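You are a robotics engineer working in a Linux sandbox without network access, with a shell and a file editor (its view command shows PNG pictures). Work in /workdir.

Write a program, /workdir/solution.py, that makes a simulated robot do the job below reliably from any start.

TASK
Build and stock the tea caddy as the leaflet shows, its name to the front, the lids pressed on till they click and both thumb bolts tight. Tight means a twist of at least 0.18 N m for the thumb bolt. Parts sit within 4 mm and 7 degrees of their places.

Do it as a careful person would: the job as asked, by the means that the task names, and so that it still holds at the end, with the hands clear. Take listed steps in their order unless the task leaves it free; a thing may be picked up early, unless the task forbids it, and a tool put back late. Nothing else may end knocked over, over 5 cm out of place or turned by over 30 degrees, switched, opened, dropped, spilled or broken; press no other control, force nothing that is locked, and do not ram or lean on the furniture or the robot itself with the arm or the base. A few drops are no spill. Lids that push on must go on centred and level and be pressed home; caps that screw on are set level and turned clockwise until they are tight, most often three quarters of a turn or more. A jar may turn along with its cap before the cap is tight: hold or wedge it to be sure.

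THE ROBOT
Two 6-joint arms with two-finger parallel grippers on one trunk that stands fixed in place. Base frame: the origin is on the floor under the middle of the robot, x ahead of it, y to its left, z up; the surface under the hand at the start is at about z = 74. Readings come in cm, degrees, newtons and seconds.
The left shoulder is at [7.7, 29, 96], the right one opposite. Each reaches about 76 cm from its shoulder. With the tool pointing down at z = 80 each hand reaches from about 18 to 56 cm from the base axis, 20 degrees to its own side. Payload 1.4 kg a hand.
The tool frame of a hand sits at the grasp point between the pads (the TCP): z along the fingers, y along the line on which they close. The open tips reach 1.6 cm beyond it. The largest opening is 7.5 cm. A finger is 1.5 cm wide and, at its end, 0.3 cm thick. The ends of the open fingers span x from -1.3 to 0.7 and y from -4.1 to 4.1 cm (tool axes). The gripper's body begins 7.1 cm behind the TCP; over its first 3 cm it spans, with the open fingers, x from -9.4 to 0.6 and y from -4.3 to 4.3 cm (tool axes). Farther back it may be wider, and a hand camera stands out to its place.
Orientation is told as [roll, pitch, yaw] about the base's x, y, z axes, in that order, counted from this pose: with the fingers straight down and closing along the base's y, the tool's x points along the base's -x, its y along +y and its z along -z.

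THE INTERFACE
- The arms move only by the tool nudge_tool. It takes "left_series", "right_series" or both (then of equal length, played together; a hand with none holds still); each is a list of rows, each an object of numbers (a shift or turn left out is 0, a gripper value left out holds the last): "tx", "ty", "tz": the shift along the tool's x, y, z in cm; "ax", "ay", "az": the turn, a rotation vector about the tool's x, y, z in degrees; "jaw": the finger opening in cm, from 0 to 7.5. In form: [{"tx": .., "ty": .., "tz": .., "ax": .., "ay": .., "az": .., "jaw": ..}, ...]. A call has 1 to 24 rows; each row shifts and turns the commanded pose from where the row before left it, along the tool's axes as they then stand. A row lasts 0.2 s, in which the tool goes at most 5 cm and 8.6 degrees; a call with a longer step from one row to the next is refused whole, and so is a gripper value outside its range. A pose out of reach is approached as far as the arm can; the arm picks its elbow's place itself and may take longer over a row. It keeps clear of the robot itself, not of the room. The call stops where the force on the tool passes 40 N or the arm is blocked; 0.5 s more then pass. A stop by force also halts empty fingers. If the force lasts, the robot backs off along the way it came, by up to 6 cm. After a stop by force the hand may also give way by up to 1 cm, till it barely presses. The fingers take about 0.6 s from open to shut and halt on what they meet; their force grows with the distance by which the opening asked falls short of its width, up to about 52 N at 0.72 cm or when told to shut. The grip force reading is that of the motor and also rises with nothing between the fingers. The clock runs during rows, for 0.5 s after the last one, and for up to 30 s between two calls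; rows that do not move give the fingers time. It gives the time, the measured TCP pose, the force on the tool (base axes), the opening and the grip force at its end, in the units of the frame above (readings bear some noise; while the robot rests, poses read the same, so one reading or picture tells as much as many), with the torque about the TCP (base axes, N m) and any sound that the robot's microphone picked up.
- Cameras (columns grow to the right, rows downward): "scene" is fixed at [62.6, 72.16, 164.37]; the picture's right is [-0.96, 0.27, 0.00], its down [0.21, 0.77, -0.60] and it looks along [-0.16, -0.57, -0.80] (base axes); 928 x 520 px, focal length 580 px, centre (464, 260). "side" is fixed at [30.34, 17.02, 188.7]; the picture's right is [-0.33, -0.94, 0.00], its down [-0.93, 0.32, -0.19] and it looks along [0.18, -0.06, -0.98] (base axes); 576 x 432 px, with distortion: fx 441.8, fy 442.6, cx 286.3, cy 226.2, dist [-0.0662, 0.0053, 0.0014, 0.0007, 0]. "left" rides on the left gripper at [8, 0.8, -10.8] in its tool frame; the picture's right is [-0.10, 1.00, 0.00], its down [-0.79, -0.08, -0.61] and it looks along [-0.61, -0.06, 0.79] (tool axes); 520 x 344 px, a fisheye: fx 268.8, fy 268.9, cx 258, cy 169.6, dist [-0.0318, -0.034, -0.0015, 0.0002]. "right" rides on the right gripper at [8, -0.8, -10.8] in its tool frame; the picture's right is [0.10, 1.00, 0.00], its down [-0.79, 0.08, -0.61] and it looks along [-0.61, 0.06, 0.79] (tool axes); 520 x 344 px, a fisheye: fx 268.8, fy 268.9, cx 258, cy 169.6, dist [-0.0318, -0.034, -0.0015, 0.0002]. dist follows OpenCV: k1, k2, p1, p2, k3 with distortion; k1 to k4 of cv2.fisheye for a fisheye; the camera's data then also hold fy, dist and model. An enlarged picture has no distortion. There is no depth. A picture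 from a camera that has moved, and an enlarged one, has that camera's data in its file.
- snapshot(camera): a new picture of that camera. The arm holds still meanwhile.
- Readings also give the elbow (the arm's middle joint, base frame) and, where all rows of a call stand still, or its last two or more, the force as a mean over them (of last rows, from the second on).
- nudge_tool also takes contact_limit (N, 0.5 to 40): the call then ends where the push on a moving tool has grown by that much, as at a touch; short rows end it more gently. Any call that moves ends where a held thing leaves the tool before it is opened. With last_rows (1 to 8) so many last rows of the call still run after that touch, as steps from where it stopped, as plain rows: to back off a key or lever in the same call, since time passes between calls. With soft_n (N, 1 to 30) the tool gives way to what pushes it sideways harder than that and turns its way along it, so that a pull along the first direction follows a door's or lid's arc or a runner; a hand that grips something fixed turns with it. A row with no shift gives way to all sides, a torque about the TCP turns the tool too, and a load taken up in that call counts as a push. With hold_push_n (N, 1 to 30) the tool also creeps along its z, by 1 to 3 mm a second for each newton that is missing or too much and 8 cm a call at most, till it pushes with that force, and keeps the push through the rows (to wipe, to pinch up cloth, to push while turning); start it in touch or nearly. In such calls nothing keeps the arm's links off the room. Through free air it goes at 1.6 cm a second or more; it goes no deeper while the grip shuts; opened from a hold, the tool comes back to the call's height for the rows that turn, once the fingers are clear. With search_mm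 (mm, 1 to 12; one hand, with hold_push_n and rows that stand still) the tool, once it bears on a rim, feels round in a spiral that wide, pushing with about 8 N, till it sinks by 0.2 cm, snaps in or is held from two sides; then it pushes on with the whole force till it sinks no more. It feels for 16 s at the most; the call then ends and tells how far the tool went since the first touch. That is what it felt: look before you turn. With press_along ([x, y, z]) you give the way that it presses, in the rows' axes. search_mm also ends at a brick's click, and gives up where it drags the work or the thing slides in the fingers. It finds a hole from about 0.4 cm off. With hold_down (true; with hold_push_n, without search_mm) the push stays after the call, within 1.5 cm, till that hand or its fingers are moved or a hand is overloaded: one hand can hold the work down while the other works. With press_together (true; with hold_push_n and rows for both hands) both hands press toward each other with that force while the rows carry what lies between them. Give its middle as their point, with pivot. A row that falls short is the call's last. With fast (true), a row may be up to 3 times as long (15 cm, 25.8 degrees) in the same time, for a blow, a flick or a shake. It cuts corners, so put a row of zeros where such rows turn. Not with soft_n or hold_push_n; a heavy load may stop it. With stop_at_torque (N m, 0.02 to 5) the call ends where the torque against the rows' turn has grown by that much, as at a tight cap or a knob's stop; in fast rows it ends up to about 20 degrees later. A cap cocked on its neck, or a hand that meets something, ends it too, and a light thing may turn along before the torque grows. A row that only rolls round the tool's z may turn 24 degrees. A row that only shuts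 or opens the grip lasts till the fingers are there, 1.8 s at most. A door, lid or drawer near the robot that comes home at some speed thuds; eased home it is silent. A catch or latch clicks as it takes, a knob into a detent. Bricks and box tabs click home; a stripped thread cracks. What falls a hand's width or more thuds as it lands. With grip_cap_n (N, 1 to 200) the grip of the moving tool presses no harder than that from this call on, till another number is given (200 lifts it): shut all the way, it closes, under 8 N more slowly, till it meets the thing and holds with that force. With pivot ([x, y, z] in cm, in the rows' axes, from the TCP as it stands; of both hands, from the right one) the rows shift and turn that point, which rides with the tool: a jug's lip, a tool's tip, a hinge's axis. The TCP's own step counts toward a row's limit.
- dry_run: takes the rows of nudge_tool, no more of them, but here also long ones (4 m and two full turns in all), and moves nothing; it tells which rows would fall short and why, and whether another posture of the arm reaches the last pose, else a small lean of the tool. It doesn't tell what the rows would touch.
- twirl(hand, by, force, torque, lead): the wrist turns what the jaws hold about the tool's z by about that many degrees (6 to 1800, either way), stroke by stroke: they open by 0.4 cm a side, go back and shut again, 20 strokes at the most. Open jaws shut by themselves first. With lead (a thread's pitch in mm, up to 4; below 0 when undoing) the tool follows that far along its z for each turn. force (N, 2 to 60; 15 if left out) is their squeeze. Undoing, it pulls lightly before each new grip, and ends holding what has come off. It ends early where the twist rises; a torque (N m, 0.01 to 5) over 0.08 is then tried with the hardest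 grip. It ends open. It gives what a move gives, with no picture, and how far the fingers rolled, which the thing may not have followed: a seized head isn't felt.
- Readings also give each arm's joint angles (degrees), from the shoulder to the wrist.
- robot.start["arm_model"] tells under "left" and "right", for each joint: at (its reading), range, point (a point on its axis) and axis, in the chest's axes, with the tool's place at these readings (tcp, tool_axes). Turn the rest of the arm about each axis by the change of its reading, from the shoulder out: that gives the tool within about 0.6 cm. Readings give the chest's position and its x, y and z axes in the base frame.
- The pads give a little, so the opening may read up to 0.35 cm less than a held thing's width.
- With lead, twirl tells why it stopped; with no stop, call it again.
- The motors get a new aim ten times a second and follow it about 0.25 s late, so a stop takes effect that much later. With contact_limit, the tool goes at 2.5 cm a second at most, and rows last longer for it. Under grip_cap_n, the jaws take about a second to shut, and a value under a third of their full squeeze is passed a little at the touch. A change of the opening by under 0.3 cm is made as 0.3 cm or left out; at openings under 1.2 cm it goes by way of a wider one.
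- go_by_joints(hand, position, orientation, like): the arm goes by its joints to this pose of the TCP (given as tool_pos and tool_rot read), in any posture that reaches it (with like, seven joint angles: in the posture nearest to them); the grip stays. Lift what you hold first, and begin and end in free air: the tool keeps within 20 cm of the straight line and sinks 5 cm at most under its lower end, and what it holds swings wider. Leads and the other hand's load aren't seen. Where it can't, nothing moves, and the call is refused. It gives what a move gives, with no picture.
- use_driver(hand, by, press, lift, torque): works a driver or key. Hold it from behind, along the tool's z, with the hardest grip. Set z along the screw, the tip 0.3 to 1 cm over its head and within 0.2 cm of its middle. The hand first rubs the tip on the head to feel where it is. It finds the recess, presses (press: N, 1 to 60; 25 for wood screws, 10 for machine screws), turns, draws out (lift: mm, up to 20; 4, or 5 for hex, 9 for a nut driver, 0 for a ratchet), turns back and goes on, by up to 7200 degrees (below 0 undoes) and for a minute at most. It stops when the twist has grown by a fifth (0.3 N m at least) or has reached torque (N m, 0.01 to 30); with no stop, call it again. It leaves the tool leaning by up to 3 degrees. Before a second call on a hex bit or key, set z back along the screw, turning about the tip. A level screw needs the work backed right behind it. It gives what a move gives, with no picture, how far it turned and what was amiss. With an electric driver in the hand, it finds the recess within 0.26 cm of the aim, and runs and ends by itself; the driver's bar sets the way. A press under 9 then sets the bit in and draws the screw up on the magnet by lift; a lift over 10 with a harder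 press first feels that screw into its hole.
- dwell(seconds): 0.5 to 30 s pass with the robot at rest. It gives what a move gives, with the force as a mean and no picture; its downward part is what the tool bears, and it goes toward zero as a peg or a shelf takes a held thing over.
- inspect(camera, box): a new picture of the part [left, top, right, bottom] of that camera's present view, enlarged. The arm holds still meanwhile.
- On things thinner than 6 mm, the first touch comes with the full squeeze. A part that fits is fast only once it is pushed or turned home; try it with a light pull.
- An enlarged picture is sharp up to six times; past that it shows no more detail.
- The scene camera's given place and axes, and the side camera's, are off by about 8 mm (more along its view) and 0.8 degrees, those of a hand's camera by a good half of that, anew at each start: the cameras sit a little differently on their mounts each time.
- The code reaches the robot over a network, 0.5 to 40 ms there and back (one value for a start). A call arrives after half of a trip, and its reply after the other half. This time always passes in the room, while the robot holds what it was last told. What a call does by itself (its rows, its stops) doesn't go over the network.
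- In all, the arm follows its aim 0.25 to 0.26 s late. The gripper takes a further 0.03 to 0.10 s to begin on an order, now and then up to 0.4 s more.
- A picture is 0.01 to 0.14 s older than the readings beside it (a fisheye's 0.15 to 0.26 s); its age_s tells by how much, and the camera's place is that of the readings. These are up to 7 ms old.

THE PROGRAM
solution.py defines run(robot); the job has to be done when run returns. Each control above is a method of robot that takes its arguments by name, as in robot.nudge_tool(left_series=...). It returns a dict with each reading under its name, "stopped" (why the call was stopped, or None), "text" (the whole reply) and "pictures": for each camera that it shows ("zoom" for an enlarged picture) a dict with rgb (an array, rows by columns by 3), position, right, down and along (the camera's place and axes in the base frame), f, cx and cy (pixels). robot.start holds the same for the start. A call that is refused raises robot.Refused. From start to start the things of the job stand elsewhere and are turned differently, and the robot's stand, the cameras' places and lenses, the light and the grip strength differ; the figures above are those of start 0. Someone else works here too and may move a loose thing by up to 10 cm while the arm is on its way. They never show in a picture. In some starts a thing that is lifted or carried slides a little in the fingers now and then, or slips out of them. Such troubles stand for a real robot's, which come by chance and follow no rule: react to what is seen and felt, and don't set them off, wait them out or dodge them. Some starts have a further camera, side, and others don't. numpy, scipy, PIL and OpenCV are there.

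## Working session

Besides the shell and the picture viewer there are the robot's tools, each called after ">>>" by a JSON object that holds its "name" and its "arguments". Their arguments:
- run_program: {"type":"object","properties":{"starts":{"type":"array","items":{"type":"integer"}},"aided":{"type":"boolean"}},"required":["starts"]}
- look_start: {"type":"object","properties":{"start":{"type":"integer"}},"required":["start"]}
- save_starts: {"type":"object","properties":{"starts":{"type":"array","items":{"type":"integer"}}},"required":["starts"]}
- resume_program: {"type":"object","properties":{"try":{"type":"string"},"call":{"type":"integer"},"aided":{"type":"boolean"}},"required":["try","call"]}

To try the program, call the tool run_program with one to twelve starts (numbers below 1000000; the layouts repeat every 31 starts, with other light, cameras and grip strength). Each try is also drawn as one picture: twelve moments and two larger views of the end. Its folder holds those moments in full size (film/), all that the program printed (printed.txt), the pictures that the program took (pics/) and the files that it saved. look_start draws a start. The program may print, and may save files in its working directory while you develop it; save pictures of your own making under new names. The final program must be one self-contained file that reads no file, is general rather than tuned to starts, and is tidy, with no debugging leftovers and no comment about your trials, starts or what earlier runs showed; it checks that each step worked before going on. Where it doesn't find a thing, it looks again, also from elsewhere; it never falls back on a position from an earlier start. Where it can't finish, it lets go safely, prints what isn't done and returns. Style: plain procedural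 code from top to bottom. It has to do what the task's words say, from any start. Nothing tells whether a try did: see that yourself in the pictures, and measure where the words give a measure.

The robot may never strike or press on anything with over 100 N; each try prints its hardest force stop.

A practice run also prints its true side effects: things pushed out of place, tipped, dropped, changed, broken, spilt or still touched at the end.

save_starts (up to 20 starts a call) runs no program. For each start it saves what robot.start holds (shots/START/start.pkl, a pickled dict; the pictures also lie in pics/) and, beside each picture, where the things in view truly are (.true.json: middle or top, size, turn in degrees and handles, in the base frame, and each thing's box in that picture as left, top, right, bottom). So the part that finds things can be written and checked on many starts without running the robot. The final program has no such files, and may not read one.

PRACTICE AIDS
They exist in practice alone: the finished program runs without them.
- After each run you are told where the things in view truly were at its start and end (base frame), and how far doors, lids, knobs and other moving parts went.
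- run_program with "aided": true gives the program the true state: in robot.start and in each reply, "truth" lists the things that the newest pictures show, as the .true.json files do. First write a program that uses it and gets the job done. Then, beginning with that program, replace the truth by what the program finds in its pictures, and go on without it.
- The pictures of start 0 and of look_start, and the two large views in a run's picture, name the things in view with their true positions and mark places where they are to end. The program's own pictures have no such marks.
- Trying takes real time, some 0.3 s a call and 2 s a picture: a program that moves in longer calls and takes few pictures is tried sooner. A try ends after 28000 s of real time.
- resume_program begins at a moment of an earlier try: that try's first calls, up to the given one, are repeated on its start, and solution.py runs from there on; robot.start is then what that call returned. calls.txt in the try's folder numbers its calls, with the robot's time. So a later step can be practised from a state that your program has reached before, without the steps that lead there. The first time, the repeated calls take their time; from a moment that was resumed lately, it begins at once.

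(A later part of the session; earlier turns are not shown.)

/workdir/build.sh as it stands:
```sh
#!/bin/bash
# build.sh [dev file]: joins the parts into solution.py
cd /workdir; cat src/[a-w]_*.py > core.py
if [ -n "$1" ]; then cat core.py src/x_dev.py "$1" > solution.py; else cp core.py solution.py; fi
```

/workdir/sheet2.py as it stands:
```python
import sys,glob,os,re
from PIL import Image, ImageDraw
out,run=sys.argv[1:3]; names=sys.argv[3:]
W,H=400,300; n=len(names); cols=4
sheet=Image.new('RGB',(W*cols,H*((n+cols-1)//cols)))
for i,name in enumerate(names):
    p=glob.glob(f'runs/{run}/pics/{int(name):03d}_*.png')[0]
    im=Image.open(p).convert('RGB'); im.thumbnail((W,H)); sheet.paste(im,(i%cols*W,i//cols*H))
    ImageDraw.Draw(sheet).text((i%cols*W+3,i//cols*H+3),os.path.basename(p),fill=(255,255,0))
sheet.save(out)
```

```bash
cd /workdir && ./build.sh; for s in 26 25; do echo == $s; cut -c1-230 $(ls -d runs/*_start$s | tail -1)/log.txt | grep -v "drive . [0-9]*  True" | tail -60; done
```

```text
== 26
13/26 MARK survey real 41
17/31 LETTERING left 0.32526785714285716
18/31 LETTERING right 0.4433035714285714
18/31 MARK name real 50
18/31 PLAN long divider 0.8 right [85. 10. -0.] [-0.    0.    2.06] direct 0s
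20/37 PLAN long divider 1.0 left [-95.  15.   0.] [ 0.   -0.    2.11] direct 1s
23/45 look#1 long divider 0.64  le0.72/157 sc0.61/383 d [-0.   -0.02  0.03  0.11 -0.05  0.04] at [ -3.15 -11.69   0.4   -0.     0.   171.81] true [ -3.11 -11.65   0.4 ] yaw -8 tilt 0
26/48 look#2 long divider 0.65  le0.69/149 sc0.63/300 d [ 0.  0.  0. -0.  0. -0.] at [ -3.17 -11.72   0.4   -0.     0.   171.68] true [ -3.11 -11.65   0.4 ] yaw -8 tilt 0
32/54 look#3 long divider 0.70  le0.95/44 sc0.61/120 d [-0.15  0.07 -0.14  0.2   1.12 -0.27] at [ -3.17 -11.88   2.37   0.3    1.09 171.58] true [ -3.12 -11.75   2.5 ] yaw -8 tilt 1
35/58 look#4 long divider 0.90  le0.77/54 sc0.93/248 d [-0.1  -0.03  0.08 -0.55  1.51  0.07] at [  0.46  -0.23   5.59   0.07   1.35 179.86] true [ 0.28 -0.32  5.8 ] yaw 0 tilt 1
36/58 look#5 tray 0.87  le0.87/196 d [-0.1  -0.02  0.   -0.   -0.    0.04] at [0. 0. 0. 0. 0. 0.] 
43/65 look#6 long divider 0.89  le0.75/56 sc0.93/183 d [ 0.   -0.01  0.03 -0.07  0.11  0.01] at [ -0.06   0.05   4.47  -0.09   0.14 179.96] true [-0.3   0.02  4.6 ] yaw 0 tilt 3
45/76   drive l 46 T True dq [ 0.12  0.94  1.32 -2.12  0.07  0.15] eq [-0.03 -0.04 -0.15  0.64  0.2   0.03] e [-0.11  0.2   0.1 ] F [-4.  2.  1.] o 0.42
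46/78   drive l 5 T True dq [ 0.06  1.59  2.42 -4.49 -0.17  0.01] eq [-0.07 -1.19 -1.18  2.53  0.34  0.24] e [-0.01  0.19  1.53] F [-2. -2.  4.] o 0.42
49/80 look#7 long divider 0.84  le0.56/55 sc0.93/192 d [ 0.13 -0.   -0.01 -0.04 -4.01  0.04] at [  -0.16    0.03    5.16   -0.5    -4.16 -179.71] true [-0.3   0.02  5.3 ] yaw 0 tilt 7
56/86 look#8 long divider 0.91  le0.68/55 sc0.96/243 d [ 0.   -0.   -0.02 -0.09 -0.08  0.01] at [  0.52   0.11   4.69  -0.49   0.12 179.83] true [0.2  0.09 4.9 ] yaw 0 tilt 2
63/91 look#9 long divider 0.92  le0.74/55 sc0.97/185 d [ 0.    0.   -0.02 -0.03 -0.07 -0.02] at [   0.3     0.07    4.41   -0.12   -0.03 -179.96] true [0.  0.  4.6] yaw 0 tilt 2
65/103   drive l 46 T True dq [ 0.02  0.7   1.67 -2.3  -0.11 -0.01] eq [-0.25 -0.15  0.2   0.79  0.08  0.25] e [-0.19  0.45  0.03] F [-3.  3. -0.] o 0.42
68/104 look#10 long divider 0.77  le0.66/54 sc0.81/145 d [-0.   -0.   -0.   -0.11 -0.04  0.  ] at [  -0.25   -0.34    4.89    0.94   -1.03 -179.54] true [-0.52 -0.37  5.1 ] yaw 0 tilt 4
75/110 look#11 long divider 0.85  le0.67/55 sc0.95/93 d [ 0.   -0.    0.   -0.03  0.01 -0.02] at [   0.08   -0.09    4.2     0.22   -0.15 -179.94] true [-0.2  -0.09  4.4 ] yaw 0 tilt 3
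79/113 look#12 long divider 0.91  le0.72/54 sc0.97/187 d [-0.01  0.01 -0.02  0.01 -0.02 -0.05] at [  0.26   0.01   4.32  -0.15   0.12 180.  ] true [-0.11 -0.09  4.4 ] yaw 0 tilt 2
81/124   drive l 46 T True dq [ 0.05  1.05  0.78 -1.65  0.01  0.05] eq [-0.2  -0.14 -0.13 -0.11 -0.23 -0.06] e [ 0.17 -0.01  0.17] F [-4.  2. -0.] o 0.42
82/126   drive l 5 T True dq [ 0.21  1.8   2.23 -3.73  0.27  0.09] eq [ 0.13  0.16 -1.82  2.01 -0.07 -0.01] e [-0.04 -0.15  0.63] F [1. 2. 4.] o 0.42
86/128 look#13 long divider 0.73  le0.95/78 sc0.51/216 d [ 0.01 -0.04 -0.05 -0.72 -0.29 -0.12] at [ -0.01   0.04   1.15  -0.72  -0.29 179.89] true [0.  0.  1.2] yaw 0 tilt 0
86/128 MARK 0 real 201
== 25
236/530   register ['right'] False 0.00 of 0
236/530 look#53 sugar 0.56 x2 ri0.56/46 d [ 0.06  0.11  0.   -0.   -0.    0.15] at [ 34.64  24.58   0.    -0.    -0.   116.27] 
238/536   drive r 21 T True dq [  1.02  -9.38  22.36 -12.76   0.71   0.63] eq [-0.03 -0.22 -0.5  -0.7  -0.07  0.26] e [ 0.51 -0.03  0.78] F [ 2. -1.  1.] o 0.0
240/538   register ['right'] False 0.96 of 9
240/538 look#54 sugar 0.49 x2 ri0.49/40 d [ 1.   -1.12  0.   -0.   -0.    0.82] at [ 34.57  24.53   0.    -0.    -0.   117.1 ] 
240/538 PLAN sugar inf 2s
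243/547   register ['right'] False 0.00 of 0
243/547 look#55 sugar 0.47 x2 ri0.47/44 d [-0.02 -0.04  0.   -0.   -0.    0.01] at [ 34.62  24.53   0.    -0.    -0.   117.11] 
246/547   register ['right'] False 0.00 of 0
246/547   register ['scene'] True 0.61 of 55
246/547 look#56 sugar 0.60 x2 ri0.44/44 le0.69/36 sc0.65/73 d [ 0.1   0.01  0.    0.    0.   -0.18] at [ 34.5   24.63   0.    -0.    -0.   116.97] 
249/556   drive r 22 T True dq [  1.05  -9.73  22.82 -12.6    0.79   0.57] eq [-0.21 -0.06 -0.63 -1.09 -0.23  0.01] e [ 0.59 -0.29  0.83] F [ 5. -1.  0.] o 0.0
251/558   register ['right'] False 0.99 of 7
251/558 look#57 sugar 0.53 x2 ri0.53/40 d [ 0.99 -1.28  0.    0.    0.   -0.09] at [ 34.58  24.66   0.    -0.    -0.   116.89] 
251/558 PLAN sugar inf 2s
255/572 look#58 sugar 0.67  ri0.67/39 d [-0.19 -0.23  0.    0.    0.   -0.71] at [ 34.89  24.6    0.    -0.    -0.   116.17] 
257/580   drive r 23 T True dq [  1.33  -7.41  18.71 -10.75   0.95   0.82] eq [-0.16 -0.16 -0.17 -1.35  0.01 -0.33] e [ 0.47 -0.21  0.69] F [ 4. -0. -0.] o 0.0
259/581 look#59 sugar 0.39 x2 ri0.39/42 d [-1.69 -0.75  0.    0.    0.   -4.74] at [ 35.75  21.91   0.    -0.    -0.   111.41] 
262/581   register ['scene'] False 0.00 of 0
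262/581 look#60 sugar 0.68  ri0.59/37 le0.76/40 d [ 0.98 -0.82  0.   -0.   -0.    0.29] at [ 34.65  24.37   0.     0.    -0.   116.38] 
262/581 PLAN sugar inf 2s
266/597   register ['right'] False 0.00 of 0
266/597 look#61 sugar 0.54 x2 ri0.54/44 d [-0.02  0.09  0.    0.    0.   -0.17] at [ 34.59  24.32   0.     0.    -0.   116.22] 
268/604   drive r 21 T True dq [  1.15  -9.03  21.48 -12.59   0.91   0.55] eq [-0.09 -0.   -0.76 -1.18 -0.26 -0.11] e [ 0.69 -0.1   0.84] F [ 4. -0. -0.] o 0.0
270/605   register ['right'] False 0.96 of 9
270/605 look#62 sugar 0.48 x2 ri0.48/40 d [ 0.97 -1.15  0.   -0.   -0.    0.37] at [ 34.56  24.26   0.     0.    -0.   116.59] 
270/605 PLAN sugar inf 2s
273/614   register ['right'] False 0.00 of 0
273/614 look#63 sugar 0.54 x2 ri0.54/46 d [-0.    0.    0.    0.    0.   -0.23] at [ 34.56  24.25   0.     0.    -0.   116.36] 
278/624   drive r 21 T True dq [  0.96  -9.    20.59 -11.52   0.72   0.67] eq [-0.11 -0.33 -0.42 -0.62 -0.25 -0.14] e [ 0.47 -0.12  0.82] F [ 4. -0. -0.] o 0.0
280/625 look#64 sugar 0.54 x2 ri0.54/39 d [ 0.99 -1.16  0.   -0.   -0.    1.06] at [ 34.54  24.21   0.     0.    -0.   117.43] 
280/625 PLAN sugar inf 2s
283/634   register ['right'] False 0.00 of 0
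283/634 look#65 sugar 0.48 x2 ri0.48/45 d [-0.21 -0.02  0.    0.    0.   -0.31] at [ 34.65  24.03   0.     0.    -0.   117.12] 
285/640   drive r 20 T True dq [  1.03  -8.51  20.21 -11.64   0.68   0.97] eq [-0.18 -0.29 -0.79 -0.23 -0.45  0.05] e [ 0.49 -0.16  0.86] F [ 4. -1. -0.] o 0.0
287/642 look#66 sugar 0.57 x2 ri0.57/37 d [ 1.34 -1.38  0.    0.    0.   -2.41] at [ 34.65  24.41   0.     0.    -0.   114.73] 
287/642 PLAN sugar inf 2s
289/650   register ['right'] False 0.00 of 0
289/650 look#67 sugar 0.55 x2 ri0.55/44 d [-0.09 -0.    0.   -0.   -0.    0.6 ] at [ 34.69  24.33   0.     0.    -0.   115.32] 
292/658   drive r 20 T True dq [  1.11  -8.95  20.83 -11.86   1.16   0.7 ] eq [-0.03 -0.53 -0.25 -0.35 -0.06 -0.01] e [ 0.36 -0.08  0.83] F [ 4. -1. -0.] o 0.0
294/659 look#68 sugar 0.51 x2 ri0.51/39 d [ 1.01 -1.01  0.   -0.   -0.    1.77] at [ 34.55  24.23   0.     0.    -0.   117.1 ] 
294/659 PLAN sugar inf 2s
296/667   register ['right'] False 0.00 of 0
296/667 look#69 sugar 0.53 x2 ri0.53/44 d [ 0.01 -0.01  0.    0.    0.   -0.45] at [ 34.55  24.24   0.     0.    -0.   116.65] 
302/678   drive r 24 T True dq [  1.06  -9.01  22.57 -12.81   0.99   0.77] eq [-0.22 -0.03 -0.39 -1.79 -0.39 -0.11] e [ 0.71 -0.23  0.79] F [ 3. -1. -0.] o 0.0
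304/679 look#70 sugar 0.54 x2 ri0.54/40 d [ 1.09 -1.26  0.    0.    0.   -1.11] at [ 34.57  24.34   0.     0.    -0.   115.55] 
304/679 PLAN sugar inf 2s
306/687   register ['right'] False 0.00 of 0
306/687 look#71 sugar 0.52 x2 ri0.52/44 d [ 0.01 -0.02  0.   -0.   -0.    0.48] at [ 34.59  24.36   0.     0.    -0.   116.03] 
309/695   drive r 22 T True dq [  0.99  -8.9   21.35 -12.13   0.79   0.72] eq [-0.06 -0.18 -0.4  -1.08 -0.2  -0.22] e [ 0.55 -0.09  0.81] F [ 4. -1.  0.] o 0.0
311/697   register ['right'] False 0.91 of 9
311/697 look#72 sugar 0.52 x2 ri0.52/40 d [ 0.98 -1.15  0.    0.    0.   -0.16] at [ 34.57  24.29   0.     0.    -0.   115.88] 
311/697 PLAN sugar inf 2s
313/705   register ['right'] False 0.00 of 0
313/705 look#73 sugar 0.61 x2 ri0.61/44 d [-0.02  0.05  0.   -0.   -0.    0.25] at [ 34.54  24.25   0.     0.    -0.   116.13] 
315/712   drive r 21 T True dq [  1.13  -9.06  21.33 -12.55   0.73   0.83] eq [ 0.02  0.12 -1.04 -0.87  0.11  0.18] e [ 0.72 -0.08  0.81] F [ 4. -0.  0.] o 0.0
317/713 look#74 sugar 0.44 x2 ri0.44/39 d [ 1.03 -1.26  0.   -0.   -0.    0.1 ] at [ 34.6   24.29   0.     0.    -0.   116.24] 
320/713   register ['scene'] False 1.00 of 7
320/713 look#75 sugar 0.52 x2 ri0.41/39 le0.65/34 d [ 1.06 -1.23  0.    0.    0.   -0.  ] at [ 34.59  24.29   0.     0.    -0.   116.07] 
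320/713 MARK 4 real 967
```

```bash
cd /workdir && cut -c1-200 runs/050_start25/log.txt | awk '/PLAN sugar/{f=1} f' | head -75; ls runs/050_start25/pics | grep png | sort -n | tr '\n' ' ' | cut -c1-1800
```

```text
54/98 PLAN sugar 4.6 right [ 9. 55.  0.] [-1.14  0.37  4.19] direct 2s
56/110   drive r 36  True dq [ -45.75   23.93  -29.1   -27.26  -18.7  -113.98] eq [-0.02 -0.28 -0.12  0.45 -0.23 -0.03] e [-0.06  0.13  0.26] F [-2. -0.  1.] o 0.0
57/110   register ['right'] False 1.00 of 10
57/110 look#8 sugar 0.59 x2 ri0.59/38 d [ 0.04 -0.22  0.    0.    0.    0.13] at [ 35.44  27.05   0.    -0.    -0.   119.29] 
58/112   drive r 3  True dq [-0.37  4.15 -2.35 -1.84 -0.23 -0.28] eq [ 0.1  -0.37  0.85 -0.33  0.1   0.12] e [-0.11  0.09 -0.11] F [-4.  0.  1.] o 0.0
59/117   drive r 22 T True dq [  0.11  -9.83  23.41 -13.71   0.07   0.01] eq [ 0.04  0.12 -0.91 -0.81  0.1  -0.24] e [ 0.6  -0.05  0.76] F [ 4. -0. -1.] o 0.0
60/119   drive r 3  True dq [-0.   -3.71  0.22  3.49 -0.   -0.  ] eq [-0.04  0.36  0.02 -0.66 -0.02 -0.09] e [ 0.07 -0.05 -0.21] F [ 2.  0. -1.] o 0.0
61/119   register ['right'] True 0.53 of 46
61/119 look#9 sugar 0.37 x2 ri0.37/41 d [-1.66 -0.42  0.    0.    0.   -4.96] at [ 36.59  24.11   0.    -0.    -0.   114.24] 
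64/119   register ['right'] True 0.54 of 47
64/119   register ['scene'] False 0.00 of 0
64/119 look#10 sugar 0.68  ri0.62/36 le0.73/39 d [ 0.74 -0.61  0.    0.    0.   -1.11] at [ 35.44  26.52   0.    -0.    -0.   118.32] 
64/119 PLAN sugar 5.1 right [16. 60.  0.] [-0.   -0.    4.16] direct 2s
67/135   drive r 48  True dq [ -1.72   9.83 -23.97  11.91   8.85  80.44] eq [ 0.01 -0.42  0.46  0.18  0.1   0.22] e [-0.12 -0.04  0.17] F [-5.  0.  1.] o 0.0
68/135   register ['right'] False 0.00 of 0
68/135 look#11 sugar 0.57 x2 ri0.57/46 d [ 0.04 -0.24  0.    0.    0.   -0.28] at [ 35.64  26.67   0.    -0.    -0.   118.03] 
69/137   drive r 3  True dq [-0.17  4.14 -3.57 -0.74  0.01 -0.43] eq [ 0.07  0.12 -0.26 -0.92 -0.01  0.03] e [0.33 0.05 0.35] F [-4.  1. -0.] o 0.0
70/138   drive r 1  True dq [-0.06 -0.19  0.43  0.83  0.   -0.01] eq [ 0.15 -0.38  1.21 -0.61  0.06  0.08] e [-0.13  0.18 -0.25] F [ 3. -1. -0.] o 0.0
71/139   drive r 1  True dq [-0.15  0.36 -1.17  0.59 -0.06 -0.08] eq [ 0.09  0.27 -1.07  0.4   0.16  0.04] e [0.19 0.04 0.36] F [-5.  0.  1.] o 0.0
72/140   drive r 1  True dq [-0.08 -0.3   1.13 -0.43 -0.16 -0.03] eq [-0.02  0.36 -0.16 -0.09  0.02  0.01] e [-0.02 -0.03 -0.28] F [ 6. -1. -0.] o 0.0
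73/145   drive r 21 T True dq [  1.24 -10.9   24.93 -13.97   1.02   0.65] eq [-0.04 -0.24 -0.76 -0.3   0.27 -0.07] e [ 0.49 -0.19  0.94] F [ 4. -0.  1.] o 0.0
74/146   drive r 4  True dq [ 0.   -3.38 -0.37  3.76  0.    0.  ] eq [-0.09  0.2  -0.05  0.5   0.05  0.  ] e [-0.17 -0.11 -0.36] F [-0. -0. -1.] o 0.0
75/146   register ['right'] False 0.00 of 0
75/146 look#12 sugar 0.47 x2 ri0.47/41 d [ 0.97 -1.05  0.    0.    0.   -0.53] at [ 35.46  26.61   0.    -0.    -0.   117.53] 
78/146   register ['right'] False 0.00 of 0
78/146 look#13 sugar 0.64 x2 ri0.46/41 le0.69/39 sc0.70/114 d [ 0.89 -0.97  0.    0.    0.    0.16] at [ 35.42  26.49   0.    -0.    -0.   118.21] 
78/146 PLAN sugar 5.2 right [16. 60.  0.] [0.   0.   4.16] direct 2s
80/158   drive r 28  True dq [ -0.89  11.24 -22.38  11.6   -1.2   -0.52] eq [-0.04 -0.59  0.83  0.3  -0.12  0.06] e [-0.15 -0.03 -0.05] F [-6. -0.  1.] o 0.0
81/158   register ['right'] False 0.00 of 0
81/158 look#14 sugar 0.57 x2 ri0.57/46 d [ 0.02 -0.21  0.    0.    0.   -0.11] at [ 35.6  26.6   0.   -0.   -0.  118.1] 
83/161   drive r 2  True dq [ 0.    0.21  0.81  0.25 -0.08  0.08] eq [ 0.1   0.92 -0.73 -0.4   0.09 -0.06] e [ 0.12  0.08 -0.43] F [ 1. -1.  0.] o 0.0
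83/161   drive r 2  True dq [-0.15  2.94 -0.97 -2.8   0.04 -0.31] eq [ 0.1   0.89 -0.7  -0.36  0.07 -0.03] e [ 0.12  0.08 -0.43] F [ 1. -1.  0.] o 0.0
84/162   drive r 1  True dq [-0.09 -0.92  0.74  0.41 -0.09  0.07] eq [-0.02  0.56 -0.65  0.18  0.05 -0.07] e [ 0.02 -0.05 -0.25] F [ 4.  0. -0.] o 0.0
85/167   drive r 21 T True dq [  1.25 -10.78  24.77 -13.91   1.     0.73] eq [-0.05 -0.58 -0.4   0.08  0.24 -0.14] e [ 0.33 -0.2   0.93] F [ 4. -1.  0.] o 0.0
86/168   drive r 3  True dq [ 0.   -3.38 -0.39  3.78  0.    0.  ] eq [-0.13  0.27 -0.1   1.31 -0.14 -0.08] e [-0.39 -0.1  -0.65] F [-1. -0. -1.] o 0.0
87/168   register ['right'] False 0.00 of 0
87/168 look#15 sugar 0.45 x2 ri0.45/39 d [ 1.16 -1.2  -0.   -0.   -0.    2.06] at [ 35.45  26.8    0.    -0.    -0.   120.2 ] 
90/168   register ['right'] False 0.00 of 0
90/168 look#16 sugar 0.60 x2 ri0.45/41 le0.64/39 sc0.64/111 d [ 0.92 -1.03  0.    0.    0.    0.11] at [ 35.42  26.48   0.    -0.    -0.   118.23] 
90/168 PLAN sugar 5.3 right [16. 60.  0.] [-0.   -0.    4.16] direct 2s
92/181   drive r 29  True dq [ -0.85  11.66 -23.21  10.93  -1.09  -0.22] eq [-0.02 -0.8   1.04 -0.17 -0.22  0.13] e [-0.03  0.06  0.18] F [-5.  0.  1.] o 0.0
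93/181   register ['right'] False 0.00 of 0
93/181 look#17 sugar 0.60 x2 ri0.60/46 d [ 0.05 -0.23  0.    0.    0.   -0.28] at [ 35.6   26.62   0.    -0.    -0.   117.95] 
94/182   drive r 3  True dq [-0.2   3.46 -2.13 -1.56  0.13 -0.34] eq [ 0.1   0.46 -1.03  0.68  0.09 -0.07] e [0.06 0.08 0.02] F [-5.  1.  0.] o 0.0
95/188   drive r 22 T True dq [  1.12 -10.99  25.79 -14.72   0.95   0.75] eq [-0.16 -0.07 -0.92 -0.49  0.03 -0.23] e [ 0.57 -0.28  0.95] F [ 7. -1. -0.] o 0.0
96/189   drive r 4  True dq [ 0.   -3.39 -0.35  3.74  0.    0.  ] eq [-0.07  0.28 -0.04 -0.04 -0.08 -0.05] e [-0.04 -0.07 -0.28] F [ 0.  0. -1.] o 0.0
97/189   register ['right'] False 0.00 of 0
97/189 look#18 sugar 0.45 x2 ri0.45/41 d [ 0.98 -1.04  0.   -0.   -0.    2.36] at [ 35.39  26.57   0.    -0.    -0.   120.34] 
100/189   register ['right'] False 0.00 of 0
100/189 look#19 sugar 0.63 x2 ri0.47/41 le0.63/39 sc0.69/113 d [ 0.91 -1.01  0.    0.    0.    0.24] at [ 35.39  26.48   0.    -0.    -0.   118.23] 
100/189 PLAN sugar 5.2 right [16. 60.  0.] [-0.   -0.    4.16] direct 2s
102/201   drive r 29  True dq [ -0.78  11.11 -22.54  12.68  -0.92  -0.17] eq [-0.02  0.33 -1.2   1.25 -0.13  0.17] e [0.04 0.04 0.07] F [-4.  0.  1.] o 0.0
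103/201   register ['right'] False 0.00 of 0
103/201 look#20 sugar 0.51 x2 ri0.51/46 d [ 0.04 -0.24  0.    0.    0.   -0.04] at [ 35.59  26.62   0.    -0.    -0.   118.18] 
104/202   drive r 2  True dq [-0.23  2.37  0.1  -3.06  0.   -0.48] eq [-0.   -0.08 -0.82  0.19  0.1  -0.04] e [ 0.25 -0.06  0.66] F [ 2. -0.  1.] o 0.0
105/204   drive r 1  True dq [ 0.01  0.05  0.89 -0.21 -0.1   0.06] eq [ 0.08  0.32  0.13 -0.24  0.01 -0.05] e [-0.06  0.1  -0.41] F [ 2. -0.  1.] o 0.0
106/208   drive r 20 T True dq [  1.14 -10.86  24.65 -13.82   1.03   0.71] eq [-0.08 -0.15 -0.63 -0.76  0.23 -0.08] e [ 0.54 -0.23  0.92] F [ 3. -0. -0.] o 0.0
107/210   drive r 4  True dq [ 0.   -3.41 -0.32  3.73  0.    0.  ] eq [-0.1   0.08  0.68 -0.85  0.02 -0.04] e [-0.08 -0.12 -0.31] F [-1.  0. -1.] o 0.0
108/210   register ['right'] False 0.00 of 0
108/210 look#21 sugar 0.48 x2 ri0.48/42 d [ 0.9  -1.07  0.    0.    0.    2.43] at [ 35.46  26.51   0.    -0.    -0.   120.63] 
108/210 PLAN sugar 5.4 right [10. 60.  0.] [ 0.   -0.    4.16] direct 2s
110/220   drive r 28  True dq [ -0.9   11.44 -23.94  14.13  -1.19  -0.37] eq [-0.05 -0.54  0.38  0.41  0.05  0.03] e [-0.09 -0.09  0.29] F [-5.  1.  0.] o 0.0
111/220   register ['right'] False 0.00 of 0
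111/220 look#22 sugar 0.55 x2 ri0.55/46 d [ 0.02 -0.16  0.    0.   -0.   -2.03] at [ 35.59  26.61   0.    -0.    -0.   118.59] 
112/222   drive r 3  True dq [-0.08  2.85 -0.11 -3.22 -0.07 -0.17] eq [ 0.18 -0.5   0.14 -0.08  0.2  -0.02] e [0.12 0.15 0.52] F [-5.  0.  2.] o 0.0
113/223   drive r 1  True dq [-0.18  0.5  -0.17  0.13 -0.21  0.04] eq [ 0.07  0.73 -1.07  0.51  0.15 -0.03] e [ 0.03  0.04 -0.23] F [-2.  0.  1.] o 0.0
114/228   drive r 21 T True dq [  1.15 -11.04  25.4  -14.33   0.89   0.69] eq [-0.14 -0.08 -0.48 -1.49  0.1  -0.25] e [ 0.62 -0.28  0.9 ] F [ 5. -1.  1.] o 0.0
115/230   drive r 4  True dq [ 0.   -3.45 -0.25  3.7   0.    0.  ] eq [-0.04  0.44 -0.1   0.1  -0.06 -0.09] e [-0.09 -0.03 -0.47] F [ 4.  0. -2.] o 0.0
116/230   register ['right'] False 0.00 of 0
116/230 look#23 sugar 0.52 x2 ri0.52/43 d [ 1.04 -1.03  0.   -0.    0.    2.67] at [ 35.34  26.61   0.    -0.    -0.   121.3 ] 
116/230 PLAN sugar 4.8 right [11. 55.  0.] [-1.14  0.37  4.19] direct 3s
118/244   drive r 46  True dq [  0.78   8.62 -15.96  13.14 -10.32 -80.27] eq [ 0.04  0.24  0.14  0.39  0.08 -0.09] e [-0.19  0.19 -0.45] F [-6.  0.  0.] o 0.0
119/244   register ['right'] False 0.86 of 7
119/244 look#24 sugar 0.55 x2 ri0.55/40 d [-0.11 -0.04  0.    0.    0.   -3.29] at [ 35.43  26.53   0.    -0.    -0.   118.  ] 
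120/246   drive r 2  True dq [-0.32  1.74  0.75 -3.16 -0.24  0.03] eq [-0.08 -0.08 -0.17  0.08 -0.2  -0.05] e [ 0.07 -0.05  0.18] F [0. 0. 1.] o 0.0
000_left.png 000_right.png 000_scene.png 000_side.png 004_left.png 005_right.png 006_scene.png 007_side.png 011_left.png 012_right.png 013_scene.png 014_side.png 018_left.png 019_right.png 022_left.png 024_right.png 025_zoom.png 026_zoom.png 029_left.png 031_right.png 034_right.png 040_right.png 041_zoom.png 042_zoom.png 045_right.png 046_zoom.png 047_zoom.png 048_right.png 055_right.png 056_zoom.png 057_zoom.png 065_right.png 069_right.png 074_right.png 075_right.png 076_zoom.png 077_zoom.png 082_right.png 091_right.png 092_right.png 093_zoom.png 094_zoom.png 098_right.png 105_right.png 106_right.png 107_zoom.png 108_zoom.png 112_right.png 117_right.png 118_right.png 119_zoom.png 120_zoom.png 124_right.png 130_right.png 133_right.png 139_right.png 143_right.png 148_right.png 151_right.png 160_right.png 164_right.png 168_right.png 174_right.png 178_right.png 182_right.png 186_right.png 190_right.png 194_right.png 198_right.png 202_right.png 206_right.png 209_right.png 214_right.png 217_right.png 222_right.png 225_right.png 229_right.png 233_right.png 234_right.png 235_zoom.png 236_zoom.png 238_right.png 254_right.png 255_right.png 256_zoom.png 257_zoom.png 261_right.png 264_right.png 269_right.png 273_right.png 278_right.png 281_right.png 282_right.png 283_zoom.png 284_zoom.png 289_right.png 294_right.png 298_right.png 299_right.png 300_zoom.png 301_zoom.png 306_right.png 310_right.png 313_right.png 320_right.png 324_right.png 328_right.png 330_right.png 335_right.png 338_right.png 346_right.png 348_right.png 353_right.png 356_right.png 360_right.png 361_right.png 362_zoom.png 363_zoom.png 
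```

```bash
cd /workdir && python3 sheet2.py tmp/c25.png 050_start25 69 74 76 77 82 91 93 94 289 294 300 301; cut -c1-160 runs/050_start25/log.txt | grep "PLAN sugar" | tr '\n' ';' | cut -c1-2500; grep -n "^FINGER" -A3 solution.py; sed -n '/^def drive/,/^def [a-z_]*(.*$/p' solution.py | head -45
```

```text
54/98 PLAN sugar 4.6 right [ 9. 55.  0.] [-1.14  0.37  4.19] direct 2s;64/119 PLAN sugar 5.1 right [16. 60.  0.] [-0.   -0.    4.16] direct 2s;78/146 PLAN sugar 5.2 right [16. 60.  0.] [0.   0.   4.16] direct 2s;90/168 PLAN sugar 5.3 right [16. 60.  0.] [-0.   -0.    4.16] direct 2s;100/189 PLAN sugar 5.2 right [16. 60.  0.] [-0.   -0.    4.16] direct 2s;108/210 PLAN sugar 5.4 right [10. 60.  0.] [ 0.   -0.    4.16] direct 2s;116/230 PLAN sugar 4.8 right [11. 55.  0.] [-1.14  0.37  4.19] direct 3s;123/252 PLAN sugar 4.0 right [ 8. 55.  0.] [-0.   -0.    4.19] direct 2s;129/269 PLAN sugar 5.4 right [ 8. 55.  0.] [-0.   -0.    4.19] direct 2s;137/289 PLAN sugar 4.6 right [ 3. 55.  0.] [-0.    0.    4.19] direct 3s;146/310 PLAN sugar 4.6 right [ 4. 55.  0.] [ 0.   -0.    4.19] direct 2s;153/328 PLAN sugar 4.7 right [ 4. 55.  0.] [ 0.   -0.    4.19] direct 3s;160/348 PLAN sugar 4.8 right [ 6. 55.  0.] [ 0.   -0.    4.19] direct 2s;167/366 PLAN sugar 4.9 right [ 8. 55.  0.] [-0.    0.    4.19] direct 2s;174/385 PLAN sugar 4.9 right [ 7. 55.  0.] [-0.   -0.    4.19] direct 2s;181/404 PLAN sugar 4.8 right [ 7. 55.  0.] [ 0.   -0.    4.19] direct 2s;188/422 PLAN sugar 4.7 right [ 6. 55.  0.] [ 0.   -0.    4.19] direct 3s;195/442 PLAN sugar 4.4 right [10. 55.  0.] [ 0.   -0.    4.19] direct 3s;215/472 PLAN sugar 5.9 right [ 7. 55.  0.] [-0.   -0.    4.19] direct 2s;225/496 PLAN sugar 5.1 right [14. 55.  0.] [0.   0.   4.19] direct 3s;232/515 PLAN sugar inf 2s;240/538 PLAN sugar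 inf 2s;251/558 PLAN sugar inf 2s;262/581 PLAN sugar inf 2s;270/605 PLAN sugar inf 2s;280/625 PLAN sugar inf 2s;287/642 PLAN sugar inf 2s;294/659 PLAN sugar inf 2s;304/679 PLAN sugar inf 2s;311/697 PLAN sugar inf 2s;
210:FINGER = ((1.65, -0.58, 0.53, 0.29), (0.3, -1.8, 0.67, 0.43), (-1.2, -2.75, 0.67, 0.7), (-3.2, -4.0, 0.72, 1.47),
211-          (-6.3, -8.5, 0.85, 2.5))
212-
213-
def drive(hand, path, touching=False, jaw=None, repeats=2, **options):
    """Takes the hand through these true poses, leading each joint by its friction. False if it doesn't get there.

    Unless it is touching something, where the joints come to rest also tells where the command really lies.
    """
    side, arm = hand["side"], hand["on"]
    q = start = arm["q"]
    way, poses = np.zeros(6), []
    for T in path:
        target = joints_for(hand, T)
        # Where the elbow can't stretch any farther, the hand is to fall short rather than sink.
        target = np.clip(target + max(LOWEST[2] - target[2], 0) * np.array([0, -0.5, 1, -0.5, 0, 0]), LOWEST, HIGHEST)
        moving = np.abs(target - q) > 0.08
        way, q = np.where(moving, np.sign(target - q), way), np.where(moving, target, q)
        poses.append(forward(np.clip(q + way * FRICTION, LOWEST - 0.9, HIGHEST + 0.9), side))
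    if not send(hand, poses + poses[-1:], jaw, **options):
        return False
    if touching:
        return True
    miss = (forward(q, side) - arm["read"])[:3, 3]
    far = norm(miss) > 0.9
    if far and unit(miss) @ STATE["reply"][side + "_ft_force"] < -9:
        return False
    trust = 0.9 if far or hand["adrift"] else 0.7 if norm(q - start) > 15 else 0.45
    hand.update(aim=forward(inverse(hand["aim"], side) + trust * (arm["q"] - q), side), adrift=far)
    if far and repeats:
        return drive(hand, line(hand["T"], path[-1]), repeats=repeats - 1)
    return norm((hand["T"] - path[-1])[:3, 3]) < 1.5


def line(A, B, step=1.0, turn=4.0):
```

View /workdir/tmp/c25.png

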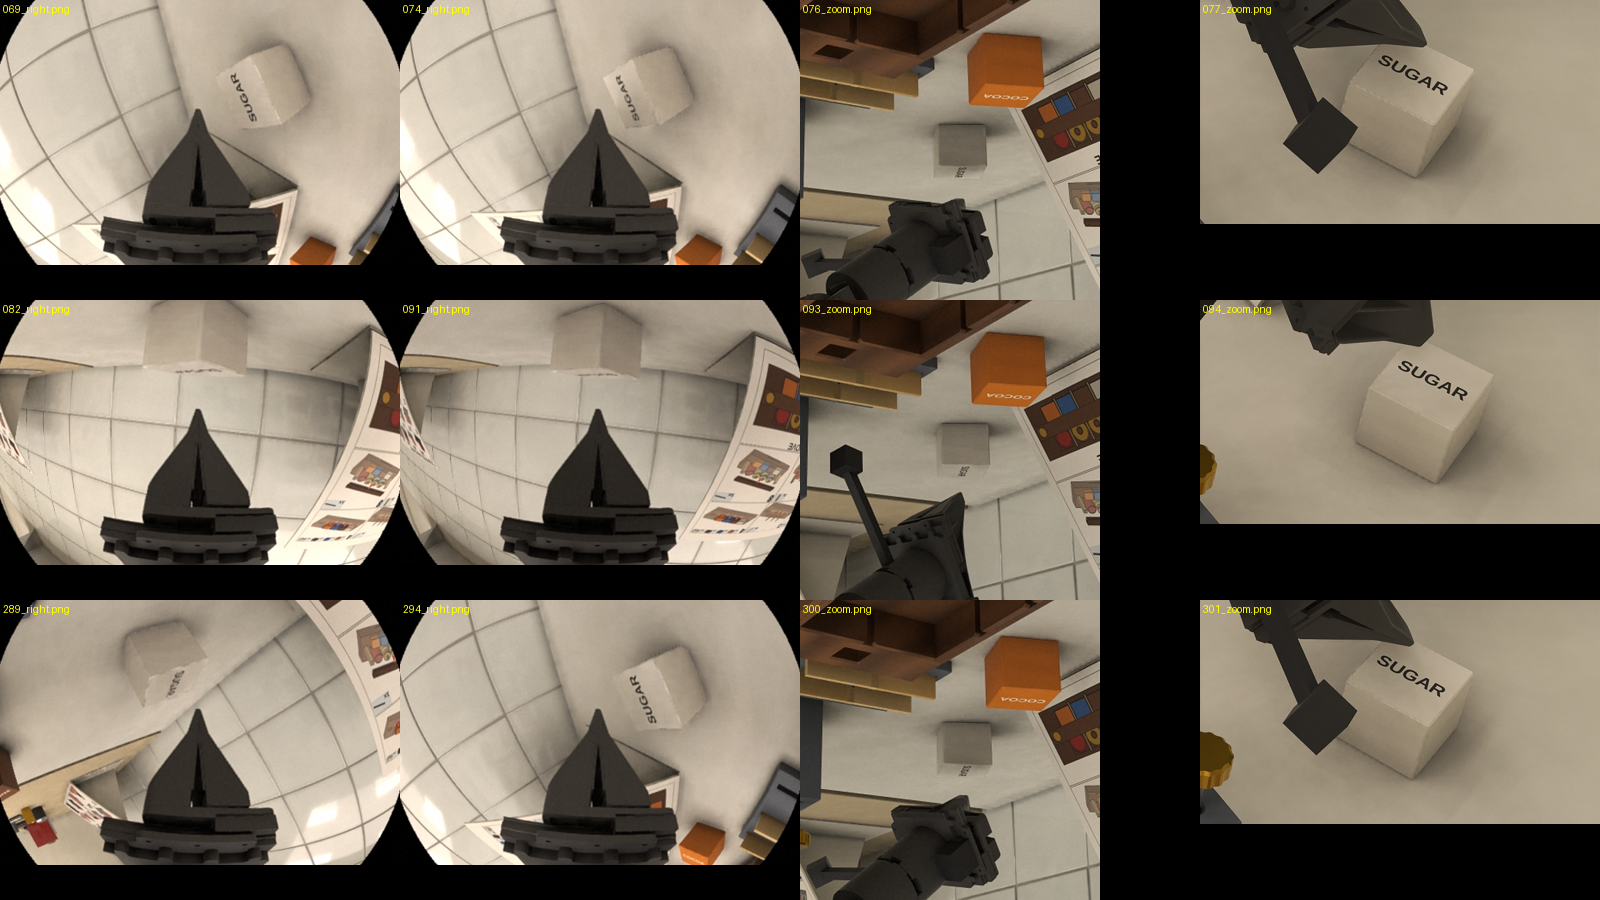

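```bash
cd /workdir && cut -c1-190 runs/050_start25/log.txt | awk -F/ '($1>=120 && $1<=131) || ($1>=195 && $1<=232)'; sed -n '/^def sight/,/^def [a-z_]*(.*$/p' solution.py | head -24; sed -n '/^def settle/,/^def [a-z_]*(.*$/p' solution.py | head -24;  sed -n '/^def within_reach/,/^def [a-z_]*(.*$/p' solution.py | head -14
```

```text
120/246   drive r 2  True dq [-0.32  1.74  0.75 -3.16 -0.24  0.03] eq [-0.08 -0.08 -0.17  0.08 -0.2  -0.05] e [ 0.07 -0.05  0.18] F [0. 0. 1.] o 0.0
121/251   drive r 21 T True dq [  1.4   -7.99  20.13 -11.9    1.27   0.83] eq [-0.16  0.08 -0.6  -1.23  0.19 -0.21] e [ 0.5  -0.28  0.71] F [ 3. -0. -0.] o 0.0
122/252   drive r 4  True dq [ 0.   -3.73  0.21  3.52  0.    0.  ] eq [-0.15  0.2   0.19 -0.58 -0.06 -0.09] e [ 0.   -0.16 -0.18] F [ 2. -0. -0.] o 0.0
123/252 look#25 sugar 0.62 x2 ri0.62/36 d [ 0.52 -0.65  0.   -0.   -0.    0.12] at [ 35.12  25.85   0.    -0.    -0.   118.13] 
123/252 PLAN sugar 4.0 right [ 8. 55.  0.] [-0.   -0.    4.19] direct 2s
125/265   drive r 39  True dq [ -7.83   9.44 -34.77  28.26 -18.58  62.4 ] eq [-0.11 -1.18  2.63 -2.45 -0.06 -0.01] e [ 0.19 -0.17  0.22] F [-5.  1.  0.] o 7.48
126/265   register ['right'] False 0.00 of 0
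126/265 look#26 sugar 0.63 x2 ri0.63/34 d [ 0.49 -0.04  0.   -0.   -0.    0.02] at [ 34.92  26.3    0.    -0.    -0.   118.16] 
129/269   drive r 1  False dq [ 0.02 -0.66 -0.39  0.29 -0.01 -0.02] eq [-0.04 -0.95 -2.57  1.81 -0.07 -0.01] e [ 0.49 -0.12  2.51] F [-4.  0.  1.] o 7.48
129/269   drive r 2  False dq [-0.02  1.36 -1.1   0.72 -0.03 -0.02] eq [-0.05 -0.94 -2.54  1.8  -0.07 -0.01] e [ 0.49 -0.12  2.51] F [-4.  0.  1.] o 7.48
129/269   drive r 5  False dq [ 0.5   6.16 -2.07 -3.27  0.63  0.14] eq [-0.05 -0.93 -2.44  1.75 -0.06 -0.04] e [ 0.49 -0.12  2.51] F [-4.  0.  1.] o 7.48
129/269 PLAN sugar 5.4 right [ 8. 55.  0.] [-0.   -0.    4.19] direct 2s
195/442   register ['right'] False 0.00 of 0
195/442 look#44 sugar 0.61 x2 ri0.61/41 d [ 1.1  -0.9   0.    0.    0.   -3.35] at [ 35.01  25.79   0.    -0.    -0.   112.83] 
195/442 PLAN sugar 4.4 right [10. 55.  0.] [ 0.   -0.    4.19] direct 3s
197/452   drive r 30  True dq [ -6.71  12.64 -39.09  35.07 -29.5  -19.59] eq [ 0.   -0.68  2.73 -1.98 -0.04  0.11] e [ 0.01  0.02 -0.54] F [-4.  0.  0.] o 7.48
198/452   register ['right'] False 0.00 of 0
198/452 look#45 sugar 0.37 x2 ri0.37/37 d [-0.11 -0.24  0.   -0.   -0.    2.79] at [ 35.27  25.79   0.    -0.    -0.   115.63] 
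201/452   register ['right'] False 0.00 of 0
201/452 look#46 sugar 0.61 x2 ri0.52/33 le0.71/40 sc0.60/93 d [ 0.09  0.    0.   -0.   -0.    4.3 ] at [ 34.76  25.79   0.    -0.    -0.   117.34] 
202/456   drive r 5  True dq [-0.75  6.84 -3.92 -1.77 -3.99 -3.28] eq [-0.04 -1.48  2.01 -0.68 -0.07  0.07] e [-0.04 -0.02  0.48] F [-4.  0. -0.] o 7.48
203/456 look#47 sugar 0.67  ri0.67/37 d [ 0.06 -0.34  0.   -0.   -0.    0.41] at [ 34.99  25.98   0.    -0.    -0.   117.84] 
204/457   drive r 1  True dq [-0.3   4.88 -8.6   4.28 -0.33 -0.52] eq [-0.05 -2.77  6.55 -3.39  0.06 -0.1 ] e [-0.56  0.02 -0.51] F [ 3. -0. -2.] o 7.48
205/458   drive r 1  True dq [ 0.05  2.79 -6.55  3.34 -0.09  0.1 ] eq [ 0.05 -2.58  5.65 -3.28 -0.05  0.11] e [-0.35  0.15 -0.12] F [3. 0. 0.] o 7.48
208/463   drive r 6  False dq [-0.05  5.46 -3.85  4.17  0.02 -0.06] eq [ 0.02 -1.61  6.85 -2.21 -0.   -0.02] e [-1.27  0.28 -2.34] F [ 2. -0. -0.] o 7.48
208/463   drive r 2  False dq [-0.05  1.03 -3.78  0.62  0.02 -0.04] eq [ 0.02 -1.59  6.85 -2.28 -0.03 -0.02] e [-1.27  0.28 -2.34] F [ 2. -0. -0.] o 7.48
208/463   drive r 3  False dq [-0.06  4.9  -5.65  0.95  0.04 -0.12] eq [ 0.02 -1.56  6.85 -2.33 -0.06 -0.02] e [-1.27  0.28 -2.34] F [ 2. -0. -0.] o 7.48
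209/465   drive r 3  True dq [-0.02  1.63 -6.85  2.17 -0.02  0.01] eq [-0.01 -2.06  3.09 -1.79  0.03 -0.  ] e [-0.02 -0.03  0.7 ] F [ 0.  0. -1.] o 7.48
212/468   drive r 2  False dq [-0.14  2.75 -2.55  1.85 -0.06  0.02] eq [-0.16 -0.58  5.25 -1.23 -0.04 -0.16] e [-1.35  0.09 -2.68] F [-2.  1. -0.] o 7.48
212/468   drive r 3  False dq [ 0.01  0.45 -4.3   1.66 -0.1  -0.02] eq [-0.16 -0.57  5.25 -1.25 -0.05 -0.17] e [-1.35  0.09 -2.68] F [-2.  1. -0.] o 7.48
212/468   drive r 1  False dq [ 0.02  2.07 -3.09  1.76 -0.04  0.  ] eq [-0.16 -0.56  5.25 -1.26 -0.05 -0.17] e [-1.35  0.09 -2.68] F [-2.  1. -0.] o 7.48
215/472   drive r 3  True dq [-0.09  4.67 -6.12  3.78  0.01 -0.02] eq [-0.18 -3.08  6.58 -3.53  0.01 -0.05] e [-0.34 -0.16 -0.13] F [-2.  1.  1.] o 7.48
215/472   drive r 5  True dq [ 0.16 -1.9  -5.16  4.27  0.02  0.14] eq [-0.18 -3.07  6.58 -3.55 -0.   -0.06] e [-0.34 -0.16 -0.13] F [-2.  1.  1.] o 7.48
215/472 PLAN sugar 5.9 right [ 7. 55.  0.] [-0.   -0.    4.19] direct 2s
217/486   drive r 45  True dq [  8.52 -10.28  24.16 -16.91  23.85 -57.11] eq [ 0.01 -0.54  0.55 -0.15 -0.14  0.02] e [-0.    0.06  0.3 ] F [-4.  0.  2.] o 0.0
218/486 look#48 sugar 0.25 x2 ri0.25/41 d [-0.38  0.13  0.    0.    0.   -0.41] at [ 35.03  25.61   0.    -0.    -0.   117.38] 
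221/486   register ['scene'] False 0.00 of 0
221/486 look#49 sugar 0.59 x2 ri0.50/40 le0.67/40 d [-0.06  0.22  0.    0.    0.   -0.3 ] at [ 34.8   25.79   0.    -0.    -0.   117.46] 
222/489   drive r 3  True dq [-0.02  2.22  0.43 -2.25 -0.2   0.24] eq [ 0.08  0.07  0.06  0.43  0.14 -0.16] e [-0.15  0.05 -0.25] F [-0. -1.  1.] o 0.0
223/494   drive r 20 T True dq [  1.27  -7.32  18.28 -11.47   0.97   0.92] eq [-0.07  0.24 -0.91 -0.7   0.41 -0.44] e [ 0.5  -0.25  0.66] F [ 3. -1.  1.] o 0.0
224/496   drive r 4  True dq [ 0.01 -3.72  0.13  3.6   0.01  0.01] eq [-0.09  0.47 -0.06 -0.32 -0.11 -0.04] e [-0.   -0.08 -0.39] F [ 2.  0. -1.] o 0.0
225/496 look#50 sugar 0.62 x2 ri0.62/36 d [ 0.54 -0.78  0.    0.    0.   -0.29] at [ 34.64  25.2    0.    -0.    -0.   117.14] 
225/496 PLAN sugar 5.1 right [14. 55.  0.] [0.   0.   4.19] direct 3s
227/506   drive r 25  True dq [ -1.01   5.46 -12.98   9.25  -1.78  -0.33] eq [ 0.04  0.17 -0.35  0.09  0.25  0.05] e [0.01 0.01 0.09] F [-2. -0.  1.] o 0.0
228/506 look#51 sugar 0.49 x2 ri0.49/41 d [-0.26 -0.08  0.   -0.   -0.    0.04] at [ 34.82  25.02   0.    -0.    -0.   117.2 ] 
229/508   drive r 3  True dq [-0.27  1.5   2.59 -4.47 -0.24 -0.3 ] eq [ 0.02 -0.01 -0.66  0.78 -0.07 -0.08] e [0.07 0.04 0.23] F [0. 0. 1.] o 0.0
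230/513   drive r 23 T True dq [  1.33  -6.15  16.84 -10.75   1.2    0.86] eq [-0.08 -0.01 -0.5  -1.05  0.24 -0.14] e [ 0.44 -0.19  0.68] F [ 4. -1. -1.] o 0.0
231/515   drive r 4  True dq [ 0.01 -3.8   0.14  3.67  0.01  0.01] eq [-0.08  0.16  0.25 -0.81  0.02  0.02] e [ 0.03 -0.1  -0.1 ] F [ 3.  0. -0.] o 0.0
232/515 look#52 sugar 0.57 x2 ri0.57/36 d [ 0.63 -0.87  0.    0.    0.   -1.11] at [ 34.76  24.57   0.    -0.    -0.   116.12] 
232/515 PLAN sugar inf 2s
def sight(hand, thing):
    """Measures a thing that the hand has come to. False if it isn't where it was."""
    base, before, T = base_of(thing), remember(), thing["T"]
    for rider in with_riders(base)[1:]:
        if rider is thing or base["kind"] != "tray":
            loosen(rider, play(rider, 0.05, 0.3, 0.5))
    doubts, about = [play(base, 0.2, 1), play(base, 2, 10)], frame(middle_of(base))
    for from_side in (True,) if is_long(thing) or has_fallen(thing) else (False, True):
        if look(hand, thing, doubts, about, from_side, base) > 0.48:
            return norm(between(T, thing["T"]) / np.repeat([1.5, 10], 3)) < 1
        recall(before)
    if base is not thing and base["kind"] != "tray" and look(hand, base, doubts[:1], about, True) > 0.55:
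        put(thing, thing["T"], None, play(thing, 0.3, 2))
    base_of(thing)["lost"] = True
    return False


def lies_as_believed(hand, thing):
def settle(hand, T, points=((0, 0, 0),), within=0.08, tries=4):
    """Corrects the hand till these points (in its frame) are where they would be with the hand at T.

    False if something keeps it from there.
    """
    for _ in range(tries):
        if norm((carry(hand["T"], points) - carry(T, points)) * [1, 1, 0.4]).max() < within:
            break
        if not drive(hand, line(hand["T"], T)):
            return False
    return True


def press(hand, force, rows=3, **options):
def within_reach(hand, T, most_x=np.inf):
    """The pose drawn in toward the arm's foot as far as it has to be."""
    inward = unit((FOOT * [1, SIDE[hand["side"]], 1] - T[:3, 3]) * [1, 1, 0])
    for pull in range(30):
        drawn = frame(pull * inward) @ T
        if drawn[0, 3] < most_x and joint_room(joints_for(hand, drawn)) > 2:
            return drawn
    return T


def route(hand, goal):
```

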